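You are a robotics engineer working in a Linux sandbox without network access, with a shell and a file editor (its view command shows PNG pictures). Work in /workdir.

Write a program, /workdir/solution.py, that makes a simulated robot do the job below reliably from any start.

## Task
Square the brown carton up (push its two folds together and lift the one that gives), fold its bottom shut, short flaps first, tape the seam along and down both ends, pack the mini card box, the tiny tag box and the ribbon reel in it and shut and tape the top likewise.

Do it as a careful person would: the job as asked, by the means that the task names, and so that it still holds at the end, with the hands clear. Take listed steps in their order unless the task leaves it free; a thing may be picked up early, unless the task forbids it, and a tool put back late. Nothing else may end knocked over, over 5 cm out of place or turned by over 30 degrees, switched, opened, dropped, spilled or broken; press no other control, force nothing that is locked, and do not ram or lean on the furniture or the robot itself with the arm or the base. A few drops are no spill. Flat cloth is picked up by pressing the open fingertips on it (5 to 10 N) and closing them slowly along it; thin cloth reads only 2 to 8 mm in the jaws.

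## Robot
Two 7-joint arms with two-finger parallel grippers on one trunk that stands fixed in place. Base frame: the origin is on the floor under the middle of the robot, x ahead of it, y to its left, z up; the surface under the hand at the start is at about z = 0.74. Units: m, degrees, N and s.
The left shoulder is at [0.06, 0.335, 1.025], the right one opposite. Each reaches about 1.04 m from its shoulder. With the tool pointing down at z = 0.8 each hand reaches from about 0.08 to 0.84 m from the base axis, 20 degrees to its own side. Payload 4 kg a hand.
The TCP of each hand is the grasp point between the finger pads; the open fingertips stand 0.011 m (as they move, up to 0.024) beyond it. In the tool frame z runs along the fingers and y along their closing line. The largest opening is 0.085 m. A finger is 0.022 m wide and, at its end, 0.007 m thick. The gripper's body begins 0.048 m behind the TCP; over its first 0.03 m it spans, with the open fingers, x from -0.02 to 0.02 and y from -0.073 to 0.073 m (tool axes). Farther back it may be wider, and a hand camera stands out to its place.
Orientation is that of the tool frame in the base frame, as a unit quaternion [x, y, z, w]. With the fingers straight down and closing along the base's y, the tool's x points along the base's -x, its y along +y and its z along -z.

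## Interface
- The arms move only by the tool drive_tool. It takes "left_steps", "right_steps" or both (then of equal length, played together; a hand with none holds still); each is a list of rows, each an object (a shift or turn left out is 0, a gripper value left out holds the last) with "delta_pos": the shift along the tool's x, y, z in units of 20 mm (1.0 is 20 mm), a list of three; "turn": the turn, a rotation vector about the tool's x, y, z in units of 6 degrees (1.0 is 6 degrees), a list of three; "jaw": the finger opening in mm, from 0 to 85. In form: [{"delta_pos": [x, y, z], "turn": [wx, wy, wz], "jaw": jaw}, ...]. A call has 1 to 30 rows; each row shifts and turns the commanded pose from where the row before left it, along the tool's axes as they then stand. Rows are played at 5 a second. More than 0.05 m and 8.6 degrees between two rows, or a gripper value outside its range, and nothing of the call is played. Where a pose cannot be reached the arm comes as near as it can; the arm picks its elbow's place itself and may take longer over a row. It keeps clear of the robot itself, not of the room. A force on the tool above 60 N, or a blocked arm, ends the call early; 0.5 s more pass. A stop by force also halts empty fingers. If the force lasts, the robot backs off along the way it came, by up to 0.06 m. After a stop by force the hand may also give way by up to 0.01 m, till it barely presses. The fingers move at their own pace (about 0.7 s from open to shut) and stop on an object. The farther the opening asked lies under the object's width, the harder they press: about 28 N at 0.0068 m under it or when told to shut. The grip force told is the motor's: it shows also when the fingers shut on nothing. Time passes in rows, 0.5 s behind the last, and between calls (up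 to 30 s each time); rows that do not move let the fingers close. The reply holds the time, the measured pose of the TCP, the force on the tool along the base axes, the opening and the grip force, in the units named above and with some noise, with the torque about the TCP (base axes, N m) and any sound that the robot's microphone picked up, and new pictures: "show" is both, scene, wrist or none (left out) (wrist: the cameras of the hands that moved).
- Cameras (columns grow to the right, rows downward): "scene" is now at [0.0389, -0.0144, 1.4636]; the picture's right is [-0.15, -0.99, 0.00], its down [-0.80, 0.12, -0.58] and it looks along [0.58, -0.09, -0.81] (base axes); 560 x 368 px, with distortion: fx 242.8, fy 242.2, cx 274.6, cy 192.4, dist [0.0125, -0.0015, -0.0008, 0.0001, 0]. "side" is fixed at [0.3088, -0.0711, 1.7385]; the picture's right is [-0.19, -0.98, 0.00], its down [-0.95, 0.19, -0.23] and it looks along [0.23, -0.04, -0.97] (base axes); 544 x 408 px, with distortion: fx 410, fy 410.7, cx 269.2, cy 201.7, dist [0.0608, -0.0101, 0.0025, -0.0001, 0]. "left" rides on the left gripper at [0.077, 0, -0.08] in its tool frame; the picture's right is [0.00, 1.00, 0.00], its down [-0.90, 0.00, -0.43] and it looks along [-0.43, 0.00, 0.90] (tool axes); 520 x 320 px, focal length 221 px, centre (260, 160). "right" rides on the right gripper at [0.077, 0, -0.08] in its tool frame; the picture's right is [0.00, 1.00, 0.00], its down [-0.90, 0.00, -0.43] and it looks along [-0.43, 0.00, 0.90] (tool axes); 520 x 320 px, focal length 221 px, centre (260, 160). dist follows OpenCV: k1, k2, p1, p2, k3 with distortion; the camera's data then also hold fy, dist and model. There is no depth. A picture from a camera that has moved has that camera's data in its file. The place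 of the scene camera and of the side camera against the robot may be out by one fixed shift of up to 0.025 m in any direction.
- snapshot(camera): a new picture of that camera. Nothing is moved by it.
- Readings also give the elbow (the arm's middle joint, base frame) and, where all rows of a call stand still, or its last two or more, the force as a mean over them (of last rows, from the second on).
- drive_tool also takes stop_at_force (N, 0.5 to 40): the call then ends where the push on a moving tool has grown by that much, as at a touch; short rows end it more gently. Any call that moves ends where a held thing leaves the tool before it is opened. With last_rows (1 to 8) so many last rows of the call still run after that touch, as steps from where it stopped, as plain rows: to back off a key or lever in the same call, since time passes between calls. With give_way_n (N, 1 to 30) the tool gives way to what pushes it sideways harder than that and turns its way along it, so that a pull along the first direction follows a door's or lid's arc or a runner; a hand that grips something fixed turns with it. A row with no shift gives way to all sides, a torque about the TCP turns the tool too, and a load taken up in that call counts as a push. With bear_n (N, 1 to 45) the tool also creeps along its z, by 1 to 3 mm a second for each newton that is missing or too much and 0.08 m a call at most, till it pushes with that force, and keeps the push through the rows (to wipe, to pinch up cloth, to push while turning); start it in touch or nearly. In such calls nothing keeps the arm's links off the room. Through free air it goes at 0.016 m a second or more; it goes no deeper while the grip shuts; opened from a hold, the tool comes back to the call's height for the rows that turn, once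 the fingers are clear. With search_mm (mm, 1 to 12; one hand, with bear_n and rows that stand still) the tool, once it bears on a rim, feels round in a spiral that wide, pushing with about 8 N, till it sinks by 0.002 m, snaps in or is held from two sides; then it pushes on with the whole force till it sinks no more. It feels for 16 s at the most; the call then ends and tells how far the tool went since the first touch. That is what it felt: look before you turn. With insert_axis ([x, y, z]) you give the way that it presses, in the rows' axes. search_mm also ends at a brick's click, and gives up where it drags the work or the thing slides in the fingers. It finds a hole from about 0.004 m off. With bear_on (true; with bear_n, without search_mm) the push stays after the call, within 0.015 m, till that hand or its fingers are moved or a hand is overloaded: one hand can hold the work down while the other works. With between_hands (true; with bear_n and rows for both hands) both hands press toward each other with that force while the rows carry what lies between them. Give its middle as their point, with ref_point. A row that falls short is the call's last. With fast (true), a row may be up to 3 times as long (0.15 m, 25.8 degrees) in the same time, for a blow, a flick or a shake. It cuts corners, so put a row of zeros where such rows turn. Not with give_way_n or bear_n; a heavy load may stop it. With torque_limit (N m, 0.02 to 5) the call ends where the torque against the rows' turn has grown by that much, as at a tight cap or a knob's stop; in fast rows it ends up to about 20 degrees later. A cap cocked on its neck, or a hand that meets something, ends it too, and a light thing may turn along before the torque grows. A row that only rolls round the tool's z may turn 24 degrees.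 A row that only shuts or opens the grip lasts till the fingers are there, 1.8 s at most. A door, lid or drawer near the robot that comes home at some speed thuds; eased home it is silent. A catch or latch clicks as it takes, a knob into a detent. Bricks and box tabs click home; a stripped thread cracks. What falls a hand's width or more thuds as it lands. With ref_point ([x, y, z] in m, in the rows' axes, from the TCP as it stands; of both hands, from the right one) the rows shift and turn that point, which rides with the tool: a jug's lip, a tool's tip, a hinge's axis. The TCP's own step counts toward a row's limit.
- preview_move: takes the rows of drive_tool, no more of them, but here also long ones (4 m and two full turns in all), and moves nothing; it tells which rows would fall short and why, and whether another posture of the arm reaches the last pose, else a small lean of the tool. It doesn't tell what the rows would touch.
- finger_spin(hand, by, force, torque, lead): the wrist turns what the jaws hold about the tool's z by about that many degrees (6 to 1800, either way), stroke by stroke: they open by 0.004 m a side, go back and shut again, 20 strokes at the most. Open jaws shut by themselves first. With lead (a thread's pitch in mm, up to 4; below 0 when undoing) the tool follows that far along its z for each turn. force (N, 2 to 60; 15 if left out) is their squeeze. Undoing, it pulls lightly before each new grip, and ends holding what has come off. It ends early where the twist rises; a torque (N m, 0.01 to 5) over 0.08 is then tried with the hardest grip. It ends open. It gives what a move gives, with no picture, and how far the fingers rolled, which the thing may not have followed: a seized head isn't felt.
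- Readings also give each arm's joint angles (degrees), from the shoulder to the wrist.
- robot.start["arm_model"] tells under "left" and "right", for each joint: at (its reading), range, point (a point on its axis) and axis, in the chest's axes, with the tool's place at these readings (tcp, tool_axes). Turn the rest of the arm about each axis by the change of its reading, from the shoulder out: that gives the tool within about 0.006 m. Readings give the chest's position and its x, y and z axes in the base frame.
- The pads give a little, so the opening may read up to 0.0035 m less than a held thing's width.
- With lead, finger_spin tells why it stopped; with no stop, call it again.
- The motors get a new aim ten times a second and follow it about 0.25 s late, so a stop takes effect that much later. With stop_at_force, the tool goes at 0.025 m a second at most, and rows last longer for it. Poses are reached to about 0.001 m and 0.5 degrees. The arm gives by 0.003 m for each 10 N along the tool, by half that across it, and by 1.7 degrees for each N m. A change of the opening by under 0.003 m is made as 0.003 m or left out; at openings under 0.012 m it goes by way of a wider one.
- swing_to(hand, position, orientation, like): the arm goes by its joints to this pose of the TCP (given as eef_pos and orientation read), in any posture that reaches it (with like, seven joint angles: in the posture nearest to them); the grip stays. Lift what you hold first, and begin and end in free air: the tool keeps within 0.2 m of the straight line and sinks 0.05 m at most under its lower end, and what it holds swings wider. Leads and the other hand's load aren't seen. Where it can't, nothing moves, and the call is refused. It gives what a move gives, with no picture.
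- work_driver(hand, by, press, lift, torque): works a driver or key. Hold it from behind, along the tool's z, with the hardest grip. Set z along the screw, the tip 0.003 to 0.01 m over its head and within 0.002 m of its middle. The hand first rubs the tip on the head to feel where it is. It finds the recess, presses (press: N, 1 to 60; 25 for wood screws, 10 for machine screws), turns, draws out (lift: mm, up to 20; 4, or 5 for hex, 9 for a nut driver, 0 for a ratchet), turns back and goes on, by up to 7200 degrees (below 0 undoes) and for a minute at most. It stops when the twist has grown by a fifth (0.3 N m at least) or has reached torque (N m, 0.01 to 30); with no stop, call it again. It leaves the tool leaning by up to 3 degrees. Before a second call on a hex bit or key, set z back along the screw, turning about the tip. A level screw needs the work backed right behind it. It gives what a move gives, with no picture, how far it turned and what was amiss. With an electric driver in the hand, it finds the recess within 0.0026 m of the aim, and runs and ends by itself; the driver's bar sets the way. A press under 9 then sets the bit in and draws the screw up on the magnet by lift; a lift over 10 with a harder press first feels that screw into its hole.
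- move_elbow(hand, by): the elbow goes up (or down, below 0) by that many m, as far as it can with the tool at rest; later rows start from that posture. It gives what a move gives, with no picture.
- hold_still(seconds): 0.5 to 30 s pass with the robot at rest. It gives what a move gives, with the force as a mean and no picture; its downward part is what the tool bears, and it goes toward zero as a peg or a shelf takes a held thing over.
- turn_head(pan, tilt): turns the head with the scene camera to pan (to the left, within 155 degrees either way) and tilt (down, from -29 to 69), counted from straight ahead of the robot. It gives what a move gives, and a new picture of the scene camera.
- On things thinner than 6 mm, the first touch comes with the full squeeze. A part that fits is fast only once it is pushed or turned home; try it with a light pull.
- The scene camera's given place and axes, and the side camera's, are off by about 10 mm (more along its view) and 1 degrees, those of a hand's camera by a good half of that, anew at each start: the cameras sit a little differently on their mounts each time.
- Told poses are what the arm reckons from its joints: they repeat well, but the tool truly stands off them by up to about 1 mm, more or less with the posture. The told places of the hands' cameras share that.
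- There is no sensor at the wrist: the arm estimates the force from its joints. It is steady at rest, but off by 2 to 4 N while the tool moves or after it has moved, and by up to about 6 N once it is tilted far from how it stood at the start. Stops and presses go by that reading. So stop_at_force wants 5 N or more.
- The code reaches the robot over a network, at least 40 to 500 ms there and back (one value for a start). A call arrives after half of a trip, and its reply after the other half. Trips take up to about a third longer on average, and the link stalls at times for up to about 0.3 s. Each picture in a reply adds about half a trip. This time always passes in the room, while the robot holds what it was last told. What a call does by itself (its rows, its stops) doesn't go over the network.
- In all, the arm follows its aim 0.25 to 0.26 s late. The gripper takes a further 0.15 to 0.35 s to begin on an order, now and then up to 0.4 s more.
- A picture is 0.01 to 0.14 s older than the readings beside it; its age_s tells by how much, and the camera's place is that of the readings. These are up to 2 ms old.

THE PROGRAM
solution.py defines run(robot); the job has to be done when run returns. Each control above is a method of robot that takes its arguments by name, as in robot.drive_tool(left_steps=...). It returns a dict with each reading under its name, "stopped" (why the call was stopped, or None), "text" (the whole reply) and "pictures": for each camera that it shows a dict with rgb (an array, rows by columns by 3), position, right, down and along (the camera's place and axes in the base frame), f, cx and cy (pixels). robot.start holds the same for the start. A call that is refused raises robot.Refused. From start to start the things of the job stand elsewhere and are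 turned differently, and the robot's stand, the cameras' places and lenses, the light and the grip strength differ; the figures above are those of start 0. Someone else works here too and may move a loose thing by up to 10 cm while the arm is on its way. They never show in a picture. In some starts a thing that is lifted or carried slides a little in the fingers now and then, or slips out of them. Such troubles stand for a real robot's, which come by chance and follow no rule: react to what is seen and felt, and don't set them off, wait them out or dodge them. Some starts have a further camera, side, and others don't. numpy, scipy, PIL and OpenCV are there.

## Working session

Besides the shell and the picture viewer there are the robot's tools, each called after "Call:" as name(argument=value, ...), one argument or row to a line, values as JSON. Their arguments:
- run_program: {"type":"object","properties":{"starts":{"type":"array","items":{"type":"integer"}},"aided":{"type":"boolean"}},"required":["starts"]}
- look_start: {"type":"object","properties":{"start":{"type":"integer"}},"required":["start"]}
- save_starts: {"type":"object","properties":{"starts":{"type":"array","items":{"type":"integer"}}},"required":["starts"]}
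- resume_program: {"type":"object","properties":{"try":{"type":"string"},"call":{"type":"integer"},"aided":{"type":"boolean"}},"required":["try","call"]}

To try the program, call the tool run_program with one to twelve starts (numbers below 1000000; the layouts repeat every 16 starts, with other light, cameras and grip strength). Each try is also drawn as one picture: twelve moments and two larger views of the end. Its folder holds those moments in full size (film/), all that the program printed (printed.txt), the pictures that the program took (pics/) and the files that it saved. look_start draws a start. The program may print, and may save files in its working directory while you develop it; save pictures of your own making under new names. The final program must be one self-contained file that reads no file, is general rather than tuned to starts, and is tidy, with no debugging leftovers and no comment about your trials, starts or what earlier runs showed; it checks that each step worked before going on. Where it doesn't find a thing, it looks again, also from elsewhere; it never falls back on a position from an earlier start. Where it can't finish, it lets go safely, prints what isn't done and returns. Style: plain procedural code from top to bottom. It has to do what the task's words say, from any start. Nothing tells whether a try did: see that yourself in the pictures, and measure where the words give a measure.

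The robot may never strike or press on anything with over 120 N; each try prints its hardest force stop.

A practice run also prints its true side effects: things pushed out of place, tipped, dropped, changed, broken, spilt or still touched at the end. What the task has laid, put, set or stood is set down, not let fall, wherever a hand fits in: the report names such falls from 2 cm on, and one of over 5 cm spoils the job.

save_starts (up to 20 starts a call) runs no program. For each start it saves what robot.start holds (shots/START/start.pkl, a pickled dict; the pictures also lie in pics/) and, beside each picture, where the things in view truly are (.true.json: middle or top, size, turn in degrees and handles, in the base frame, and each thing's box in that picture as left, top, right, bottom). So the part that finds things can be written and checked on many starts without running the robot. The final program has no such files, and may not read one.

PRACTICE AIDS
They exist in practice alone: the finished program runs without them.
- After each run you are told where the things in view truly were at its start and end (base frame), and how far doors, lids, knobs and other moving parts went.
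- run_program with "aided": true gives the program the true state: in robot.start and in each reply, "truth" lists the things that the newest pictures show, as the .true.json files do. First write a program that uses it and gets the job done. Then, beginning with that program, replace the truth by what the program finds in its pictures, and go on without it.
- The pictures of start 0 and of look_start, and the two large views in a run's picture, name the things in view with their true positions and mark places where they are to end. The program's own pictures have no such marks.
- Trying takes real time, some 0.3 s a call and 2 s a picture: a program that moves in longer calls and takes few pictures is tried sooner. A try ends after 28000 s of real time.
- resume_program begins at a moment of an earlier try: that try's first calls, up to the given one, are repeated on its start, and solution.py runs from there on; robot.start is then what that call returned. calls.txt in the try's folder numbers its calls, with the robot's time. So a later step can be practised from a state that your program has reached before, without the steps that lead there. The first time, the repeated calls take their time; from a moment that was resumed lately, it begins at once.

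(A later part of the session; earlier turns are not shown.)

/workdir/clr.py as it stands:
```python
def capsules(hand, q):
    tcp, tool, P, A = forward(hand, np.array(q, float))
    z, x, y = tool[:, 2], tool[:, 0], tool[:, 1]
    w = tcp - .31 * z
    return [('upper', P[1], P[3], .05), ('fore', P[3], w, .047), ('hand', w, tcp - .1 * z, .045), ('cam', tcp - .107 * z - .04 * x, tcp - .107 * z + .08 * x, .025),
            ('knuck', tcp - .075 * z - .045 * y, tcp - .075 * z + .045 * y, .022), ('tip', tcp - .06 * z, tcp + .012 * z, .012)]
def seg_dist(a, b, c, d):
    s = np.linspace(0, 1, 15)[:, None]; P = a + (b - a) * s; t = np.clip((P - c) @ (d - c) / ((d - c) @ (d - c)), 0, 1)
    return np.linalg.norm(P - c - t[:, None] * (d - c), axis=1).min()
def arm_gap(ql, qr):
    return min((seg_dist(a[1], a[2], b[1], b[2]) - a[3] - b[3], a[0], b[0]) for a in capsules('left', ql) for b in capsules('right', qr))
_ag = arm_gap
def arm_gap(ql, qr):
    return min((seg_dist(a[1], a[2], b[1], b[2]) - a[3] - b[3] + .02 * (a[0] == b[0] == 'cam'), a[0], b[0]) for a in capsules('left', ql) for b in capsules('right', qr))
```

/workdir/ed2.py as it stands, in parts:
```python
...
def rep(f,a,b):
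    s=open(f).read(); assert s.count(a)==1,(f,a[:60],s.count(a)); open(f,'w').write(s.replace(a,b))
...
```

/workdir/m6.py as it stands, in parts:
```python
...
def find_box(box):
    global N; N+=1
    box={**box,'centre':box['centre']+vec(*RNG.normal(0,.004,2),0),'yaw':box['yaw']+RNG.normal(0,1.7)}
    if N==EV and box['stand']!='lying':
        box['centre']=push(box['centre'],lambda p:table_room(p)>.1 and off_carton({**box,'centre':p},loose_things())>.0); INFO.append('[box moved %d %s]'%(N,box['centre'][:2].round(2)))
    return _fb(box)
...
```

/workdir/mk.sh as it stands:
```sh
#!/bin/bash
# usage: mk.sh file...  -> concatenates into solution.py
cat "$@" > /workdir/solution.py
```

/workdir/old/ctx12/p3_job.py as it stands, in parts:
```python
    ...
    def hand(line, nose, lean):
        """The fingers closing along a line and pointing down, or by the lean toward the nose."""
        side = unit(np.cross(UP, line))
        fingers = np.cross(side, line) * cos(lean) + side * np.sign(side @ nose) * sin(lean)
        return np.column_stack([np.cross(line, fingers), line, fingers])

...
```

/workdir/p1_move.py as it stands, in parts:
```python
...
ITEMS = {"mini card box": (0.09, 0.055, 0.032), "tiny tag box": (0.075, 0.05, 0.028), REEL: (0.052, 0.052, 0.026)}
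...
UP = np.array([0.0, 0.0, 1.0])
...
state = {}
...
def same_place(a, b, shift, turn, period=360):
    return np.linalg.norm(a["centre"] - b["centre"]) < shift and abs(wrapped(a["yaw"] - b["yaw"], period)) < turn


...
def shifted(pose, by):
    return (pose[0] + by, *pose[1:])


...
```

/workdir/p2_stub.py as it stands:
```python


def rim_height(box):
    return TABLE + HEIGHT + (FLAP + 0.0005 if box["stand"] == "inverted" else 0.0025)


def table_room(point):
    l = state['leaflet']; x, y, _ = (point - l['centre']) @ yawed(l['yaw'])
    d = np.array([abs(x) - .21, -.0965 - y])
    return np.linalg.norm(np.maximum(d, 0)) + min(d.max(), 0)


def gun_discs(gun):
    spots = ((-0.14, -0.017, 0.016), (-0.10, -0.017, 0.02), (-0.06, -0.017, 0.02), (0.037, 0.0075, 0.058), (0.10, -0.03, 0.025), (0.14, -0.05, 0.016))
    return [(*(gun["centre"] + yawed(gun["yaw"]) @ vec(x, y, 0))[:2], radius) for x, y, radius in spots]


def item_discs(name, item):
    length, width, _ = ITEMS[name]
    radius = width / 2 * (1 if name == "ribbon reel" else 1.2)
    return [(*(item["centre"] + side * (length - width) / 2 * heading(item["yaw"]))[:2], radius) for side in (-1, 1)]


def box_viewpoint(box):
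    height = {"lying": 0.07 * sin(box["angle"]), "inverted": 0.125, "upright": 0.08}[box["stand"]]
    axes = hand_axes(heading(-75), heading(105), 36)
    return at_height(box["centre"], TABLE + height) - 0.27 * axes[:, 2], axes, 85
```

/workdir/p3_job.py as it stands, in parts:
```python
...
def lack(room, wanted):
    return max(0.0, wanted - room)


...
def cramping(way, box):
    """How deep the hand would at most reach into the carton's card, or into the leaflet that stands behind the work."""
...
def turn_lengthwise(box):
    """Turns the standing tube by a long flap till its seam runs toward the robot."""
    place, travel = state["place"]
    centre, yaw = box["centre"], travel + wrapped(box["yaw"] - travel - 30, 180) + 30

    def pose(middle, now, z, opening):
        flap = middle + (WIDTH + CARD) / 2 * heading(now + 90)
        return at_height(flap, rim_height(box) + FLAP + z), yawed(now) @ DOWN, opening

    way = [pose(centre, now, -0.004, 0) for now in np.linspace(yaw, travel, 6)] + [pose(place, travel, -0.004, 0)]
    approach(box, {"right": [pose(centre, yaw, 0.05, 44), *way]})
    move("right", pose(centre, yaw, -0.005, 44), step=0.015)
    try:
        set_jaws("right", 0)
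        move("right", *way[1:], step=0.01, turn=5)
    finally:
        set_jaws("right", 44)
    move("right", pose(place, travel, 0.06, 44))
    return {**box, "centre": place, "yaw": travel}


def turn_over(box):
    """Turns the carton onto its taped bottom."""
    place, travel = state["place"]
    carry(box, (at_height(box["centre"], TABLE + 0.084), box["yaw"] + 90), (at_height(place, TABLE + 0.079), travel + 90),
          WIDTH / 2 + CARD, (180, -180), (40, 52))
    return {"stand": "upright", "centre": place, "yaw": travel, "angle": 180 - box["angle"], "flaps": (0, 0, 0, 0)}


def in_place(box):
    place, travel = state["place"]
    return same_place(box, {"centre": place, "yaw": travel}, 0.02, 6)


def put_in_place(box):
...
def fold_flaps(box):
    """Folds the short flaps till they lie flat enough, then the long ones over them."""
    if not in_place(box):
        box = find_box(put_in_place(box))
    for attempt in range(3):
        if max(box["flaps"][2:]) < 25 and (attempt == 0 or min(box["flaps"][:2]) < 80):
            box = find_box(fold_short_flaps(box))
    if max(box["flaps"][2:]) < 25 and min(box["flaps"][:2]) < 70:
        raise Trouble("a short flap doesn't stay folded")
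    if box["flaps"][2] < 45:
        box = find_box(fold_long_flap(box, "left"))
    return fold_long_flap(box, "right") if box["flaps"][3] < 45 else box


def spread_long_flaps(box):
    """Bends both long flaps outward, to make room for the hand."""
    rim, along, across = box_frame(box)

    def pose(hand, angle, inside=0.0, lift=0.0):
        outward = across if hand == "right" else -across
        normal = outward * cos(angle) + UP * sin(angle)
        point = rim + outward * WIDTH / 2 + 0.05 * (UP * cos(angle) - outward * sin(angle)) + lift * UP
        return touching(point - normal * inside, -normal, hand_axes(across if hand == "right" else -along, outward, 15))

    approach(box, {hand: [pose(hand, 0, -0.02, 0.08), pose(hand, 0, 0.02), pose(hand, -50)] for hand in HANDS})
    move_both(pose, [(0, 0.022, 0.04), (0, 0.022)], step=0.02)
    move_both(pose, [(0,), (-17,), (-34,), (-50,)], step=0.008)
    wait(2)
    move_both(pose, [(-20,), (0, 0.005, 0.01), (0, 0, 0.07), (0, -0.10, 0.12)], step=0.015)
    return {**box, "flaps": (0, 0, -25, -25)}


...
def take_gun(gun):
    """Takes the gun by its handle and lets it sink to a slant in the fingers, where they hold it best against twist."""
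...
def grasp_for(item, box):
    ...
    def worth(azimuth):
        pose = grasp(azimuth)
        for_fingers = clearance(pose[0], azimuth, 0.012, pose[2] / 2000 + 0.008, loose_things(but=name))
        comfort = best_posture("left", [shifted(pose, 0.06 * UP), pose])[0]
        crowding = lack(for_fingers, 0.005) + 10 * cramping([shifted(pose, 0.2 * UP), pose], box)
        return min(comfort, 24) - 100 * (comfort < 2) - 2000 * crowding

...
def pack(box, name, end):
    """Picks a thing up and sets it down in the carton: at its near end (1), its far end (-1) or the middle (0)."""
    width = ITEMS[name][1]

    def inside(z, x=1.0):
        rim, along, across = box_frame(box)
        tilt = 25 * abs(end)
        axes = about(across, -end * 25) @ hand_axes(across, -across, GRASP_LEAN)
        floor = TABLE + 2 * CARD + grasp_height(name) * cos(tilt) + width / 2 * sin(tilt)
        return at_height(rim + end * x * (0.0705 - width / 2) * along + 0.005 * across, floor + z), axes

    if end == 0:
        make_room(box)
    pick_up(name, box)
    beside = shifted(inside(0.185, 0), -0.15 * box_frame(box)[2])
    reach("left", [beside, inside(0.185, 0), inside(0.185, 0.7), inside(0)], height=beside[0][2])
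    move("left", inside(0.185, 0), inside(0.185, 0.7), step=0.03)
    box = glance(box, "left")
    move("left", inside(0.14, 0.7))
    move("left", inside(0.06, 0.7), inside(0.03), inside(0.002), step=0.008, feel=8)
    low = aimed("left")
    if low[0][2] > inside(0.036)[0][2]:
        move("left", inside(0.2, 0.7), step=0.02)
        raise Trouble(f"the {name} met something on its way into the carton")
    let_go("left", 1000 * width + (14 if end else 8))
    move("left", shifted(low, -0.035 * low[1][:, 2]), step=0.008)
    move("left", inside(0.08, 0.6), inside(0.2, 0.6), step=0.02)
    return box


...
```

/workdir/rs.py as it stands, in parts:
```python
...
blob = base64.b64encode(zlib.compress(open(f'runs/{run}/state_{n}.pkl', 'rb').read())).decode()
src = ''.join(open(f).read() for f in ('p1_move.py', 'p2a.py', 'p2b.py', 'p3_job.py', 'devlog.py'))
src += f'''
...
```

```bash
cd /workdir && cat ed2.py && python3 - <<'EOF'
from ed2 import rep, repfn
f='p3_job.py'
rep(f,'''        crowding = lack(for_fingers, 0.005) + 10 * cramping([shifted(pose, 0.2 * UP), pose], box)
        return min(comfort, 24) - 100 * (comfort < 2) - 2000 * crowding''',
'''        cramped = cramping([shifted(pose, 0.2 * UP), pose], box)
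        return min(comfort, 24) - 100 * (comfort < 2 or cramped > 0.004) - 2000 * (lack(for_fingers, 0.005) + cramped)''')
rep(f,'''def in_place(box):
    place, travel = state["place"]
    return same_place(box, {"centre": place, "yaw": travel}, 0.02, 6)
''','''def in_place(box, slack=1):
    """Whether the carton stands near enough to its working place; to the left of it the arms have more leeway."""
    place, travel = state["place"]
    return same_place(box, {"centre": place + (0, 0.005, 0), "yaw": travel - 1}, 0.018 * slack, 5 * slack)
''')
rep(f,'''    return {**box, "centre": place, "yaw": travel}


# ---------------------------------------------------------------- folding the flaps
''','''    return {**box, "centre": place, "yaw": travel}


def kept_in_place(box, slack=1):
    """The carton, put back first if it has strayed."""
    return box if in_place(box, slack) else find_box(put_in_place(box))


# ---------------------------------------------------------------- folding the flaps
''')
rep(f,'''    if not in_place(box):
        box = find_box(put_in_place(box))
    for attempt in range(3):''','''    box = kept_in_place(box)
    for attempt in range(3):''')
rep(f,'''    if not in_place(box):
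        box = find_box(put_in_place(box))
    take_gun(gun)''','''    box = kept_in_place(box)
    take_gun(gun)''')
rep(f,'''    """Turns the carton onto its taped bottom."""
    place, travel = state["place"]
''','''    """Turns the carton onto its taped bottom."""
    box, (place, travel) = kept_in_place(box, 2), state["place"]
''')
rep(f,'''    """Bends both long flaps outward, to make room for the hand."""
    rim''','''    """Bends both long flaps outward, to make room for the hand."""
    box = kept_in_place(box, 2)
    rim''')
rep(f,'''    width = ITEMS[name][1]

    def inside(z, x=1.0):''','''    box, width = kept_in_place(box, 2), ITEMS[name][1]

    def inside(z, x=1.0):''')
EOF
cat m6.py | head -80
```

```text
import re
def rep(f,a,b):
    s=open(f).read(); assert s.count(a)==1,(f,a[:60],s.count(a)); open(f,'w').write(s.replace(a,b))
def repfn(f,name,new):
    s=open(f).read(); m=re.search(r'^def %s\(.*?\n(?=\n\n(?:def |# |@)|\Z)'%name,s,re.S|re.M); assert m,name
    end=m.end()+(2 if not new else 0); open(f,'w').write(s[:m.start()]+new.lstrip('\n')+s[end:])
import sys
args=sys.argv[1:]; sys.argv=sys.argv[:1]
src=open('mock.py').read().split("if __name__")[0]; exec(src)
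_fb=find_box; _thing=thing; _drag=drag; _pip=put_in_place; _ft=find_thing
def thing(n):
    t=_thing(n)
    if n!='brown carton': t['centre']=t['centre']+vec(*RNG.normal(0,.003,2),0)
    return t
def push(c,ok):
    for _ in range(50):
        p=c+RNG.uniform(.05,.1)*heading(RNG.uniform(0,360))
        if ok(p): return p
    return c
def find_box(box):
    global N; N+=1
    box={**box,'centre':box['centre']+vec(*RNG.normal(0,.004,2),0),'yaw':box['yaw']+RNG.normal(0,1.7)}
    if N==EV and box['stand']!='lying':
        box['centre']=push(box['centre'],lambda p:table_room(p)>.1 and off_carton({**box,'centre':p},loose_things())>.0); INFO.append('[box moved %d %s]'%(N,box['centre'][:2].round(2)))
    return _fb(box)
def find_thing(n):
    if n==WHO and not state.get('moved'):
        state['moved']=1; t=state['things'][n]
        t['centre']=push(t['centre'],lambda p:table_room(p)>.05 and off_carton(state['box'],footprint({**t,'centre':p}))>.005 and clearance(p,0,0,0,loose_things(n))>.05); INFO.append('[%s moved %s]'%(n,t['centre'][:2].round(2)))
    return _ft(n)
def drag(h,t,p,b): INFO.append('drag %s %s->%s'%(t['name'],t['centre'][:2].round(2),p[:2].round(2))); _drag(h,t,p,b)
def case(k):
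    global T,INFO,S,RNG,N,EV,WHO
    RNG=np.random.default_rng(k); S=s=k%16; T=layout(s); INFO=[]; state.clear(); N=0
    EV=RNG.integers(2,22) if k%3==1 else -1; WHO=list(ITEMS)[k//3%3] if k%3==2 and k%4 else GUN if k%3==2 else None
    r=Robot(pickle.load(open(f'shots/{s}/start.pkl','rb'))); t0=time.time()
    try: run(r)
    except Exception as e:
        import traceback; INFO.append('ERROR %r in %s'%(e,[f.name for f in traceback.extract_tb(e.__traceback__)][2:]))
    I=[i for i in INFO[2:]]; I=[i for n,i in enumerate(I) if i not in I[:n]]
    return '%d(%d) %.0fs %s %s | %s'%(k,s,time.time()-t0,INFO[1][:22],' '.join(I),' '.join('%s=%d(q%d)'%(k,*v) for k,v in r.low.items() if v[0]<0 and '~' not in k and 'reach' not in k))
if __name__=='__main__':
    for l in Pool(2).imap(case,[int(a) for a in args]): print(l,flush=True)
```

```bash
cd /workdir && export OMP_NUM_THREADS=1 OPENBLAS_NUM_THREADS=1 && head -30 mock.py | cut -c1-200 && time python3 mock.py 2>&1 | cut -c1-220 | tail -20
```

```text
import sys, pickle, json, numpy as np
from multiprocessing import Pool
exec(open('vdev.py').read()); cv2.setNumThreads(1); exec(open('clr.py').read())
def layout(s):
    th={}
    for c in ['scene','side','left','right']:
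        try: j=json.load(open(f'shots/{s}/pics/000_{c}.true.json'))
        except Exception as e: continue
        for t in j['things']: th[t['name']]=t
    return th
def where():
    f=sys._getframe(); names=[]
    while f:
        if f.f_code.co_filename[:1]=='p' and f.f_code.co_name not in('go','move','move_both','swing','run','persist','approach','square_carton','pack_things','fold_flaps','tape_seam','square'): names.
        f=f.f_back
    return '.'.join(n for n in names[::-1] if n!='shut_and_tape')
class Robot:
    class Refused(Exception): pass
    def __init__(s,start):
        s.start=start; s.q={h:vec(*start[h+'_joint angles']) for h in HANDS}; s.gap={h:85 for h in HANDS}; s.t=0; s.low={}; s.near={}; s.swings=[]
        s.p={h:(vec(*start[h+'_eef_pos']),Rotation.from_quat(start[h+'_orientation']).as_matrix()) for h in HANDS}
    def reply(s):
        r={'stopped':None,'text':'','time':s.t}
        for h in HANDS: r.update({h+'_eef_pos':s.p[h][0],h+'_orientation':Rotation.from_matrix(s.p[h][1]).as_quat(),h+'_joint angles':s.q[h],h+'_finger_gap':s.gap[h]/1000,h+'_force':[0,0,0],h+'_ft_tor
        return r
    def drive_tool(s,**kw):
        for i in range(30):
          for h in HANDS:
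            for r in kw.get(h+'_steps',[])[i:i+1]:
                p,R=s.p[h]; s.p[h]=(p+R@vec(*r['delta_pos'])*.02,R@Rotation.from_rotvec(np.radians(vec(*r['turn'])*6)).as_matrix())
     low: reach:l=1(q5) turn_over.carry:l=6(q5) turn_over.carry:l~=-23(q7)
     near: park.reach=43(cam/knuck) fold_short_flaps.reach=28(cam/upper) fold_short_flaps=25(cam/hand) lay_tape=43(cam/tip) spread_long_flaps=13(knuck/cam) | 33 swings
10 t=1034 sq [   0.33   -0.21 -105.  ]->[   0.39   -0.19 -102.  ] B [ 0.44 -0.16] 208 room 0.168 items 0.036
     low: turn_over.carry:l=6(q4)
     near: fold_short_flaps.reach=38(cam/upper) fold_short_flaps=25(cam/hand) lay_tape=43(cam/tip) spread_long_flaps=14(knuck/cam) | 33 swings
11 t=1045 sq [   0.49   -0.23 -100.  ]->[   0.45   -0.25 -100.  ] B [ 0.49 -0.21] 204 room 0.148 items 0.033
     low: reach:l=1(q5) turn_over.carry:l=6(q5) turn_over.carry:l~=-23(q7)
     near: park.reach=43(cam/knuck) fold_short_flaps.reach=28(cam/upper) fold_short_flaps=25(cam/hand) lay_tape=43(cam/tip) spread_long_flaps=13(knuck/cam) | 35 swings
12 t=1045 sq [  0.53  -0.11 -20.  ]->[  0.51  -0.15 -82.  ] B [ 0.49 -0.21] 204 room 0.208 items 0.128
     low: reach:l=1(q5) slide_flat.reach:l=6(q5) turn_over.carry:l=6(q5) turn_over.carry:l~=-23(q7) fold_long_flap:l~=-23(q3)
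     near: park.reach=43(cam/knuck) slide_flat.reach.swing=40(fore/cam) slide_flat.reach=32(fore/cam) fold_short_flaps.reach=28(cam/upper) fold_short_flaps=25(cam/hand) lay_tape=43(cam/tip) spread_long_flaps=13(knuck/cam
13 t=1011 sq [  0.5  -0.2 -98. ]->[  0.5  -0.2 -98. ] B [ 0.49 -0.21] 204 room 0.204 items 0.077
     low: reach:l=1(q5) turn_over.carry:l=6(q5) turn_over.carry:l~=-23(q7)
     near: park.reach=43(cam/knuck) fold_short_flaps.reach=28(cam/upper) fold_short_flaps=25(cam/hand) lay_tape=43(cam/tip) spread_long_flaps=13(knuck/cam) | 33 swings
14 t=1048 sq [  0.49  -0.19 -21.  ]->[  0.49  -0.2  -92.  ] B [ 0.5  -0.21] 204 room 0.200 items 0.114
     low: reach:l=2(q5) slide_flat.reach:l=6(q5) lay_tape:r=7(q6) turn_over.carry:l=7(q5) turn_over.carry:l~=-23(q7)
     near: fold_short_flaps.reach=28(cam/upper) fold_short_flaps=25(cam/hand) lay_tape=43(cam/tip) spread_long_flaps=13(knuck/cam) | 42 swings
15 t=1042 sq [   0.48   -0.22 -112.  ]->[   0.46   -0.21 -102.  ] B [ 0.49 -0.21] 204 room 0.203 items 0.125
     low: reach:l=1(q5) turn_over.carry:l=6(q5) turn_over.carry:l~=-23(q7)
     near: park.reach=43(cam/knuck) fold_short_flaps.reach=28(cam/upper) fold_short_flaps=25(cam/hand) lay_tape=43(cam/tip) spread_long_flaps=13(knuck/cam) | 34 swings
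real	2m8.218s
user	4m11.707s
sys	0m1.000s
```

```bash
cd /workdir && ./mk.sh p1_move.py p2a.py p2b.py p3_job.py devlog.py && python3 -c "import ast;ast.parse(open('solution.py').read())" && mkdir -p old/ctx14a && cp p1_move.py p2a.py p2b.py p3_job.py old/ctx14a/
```

```text
(no output)
```

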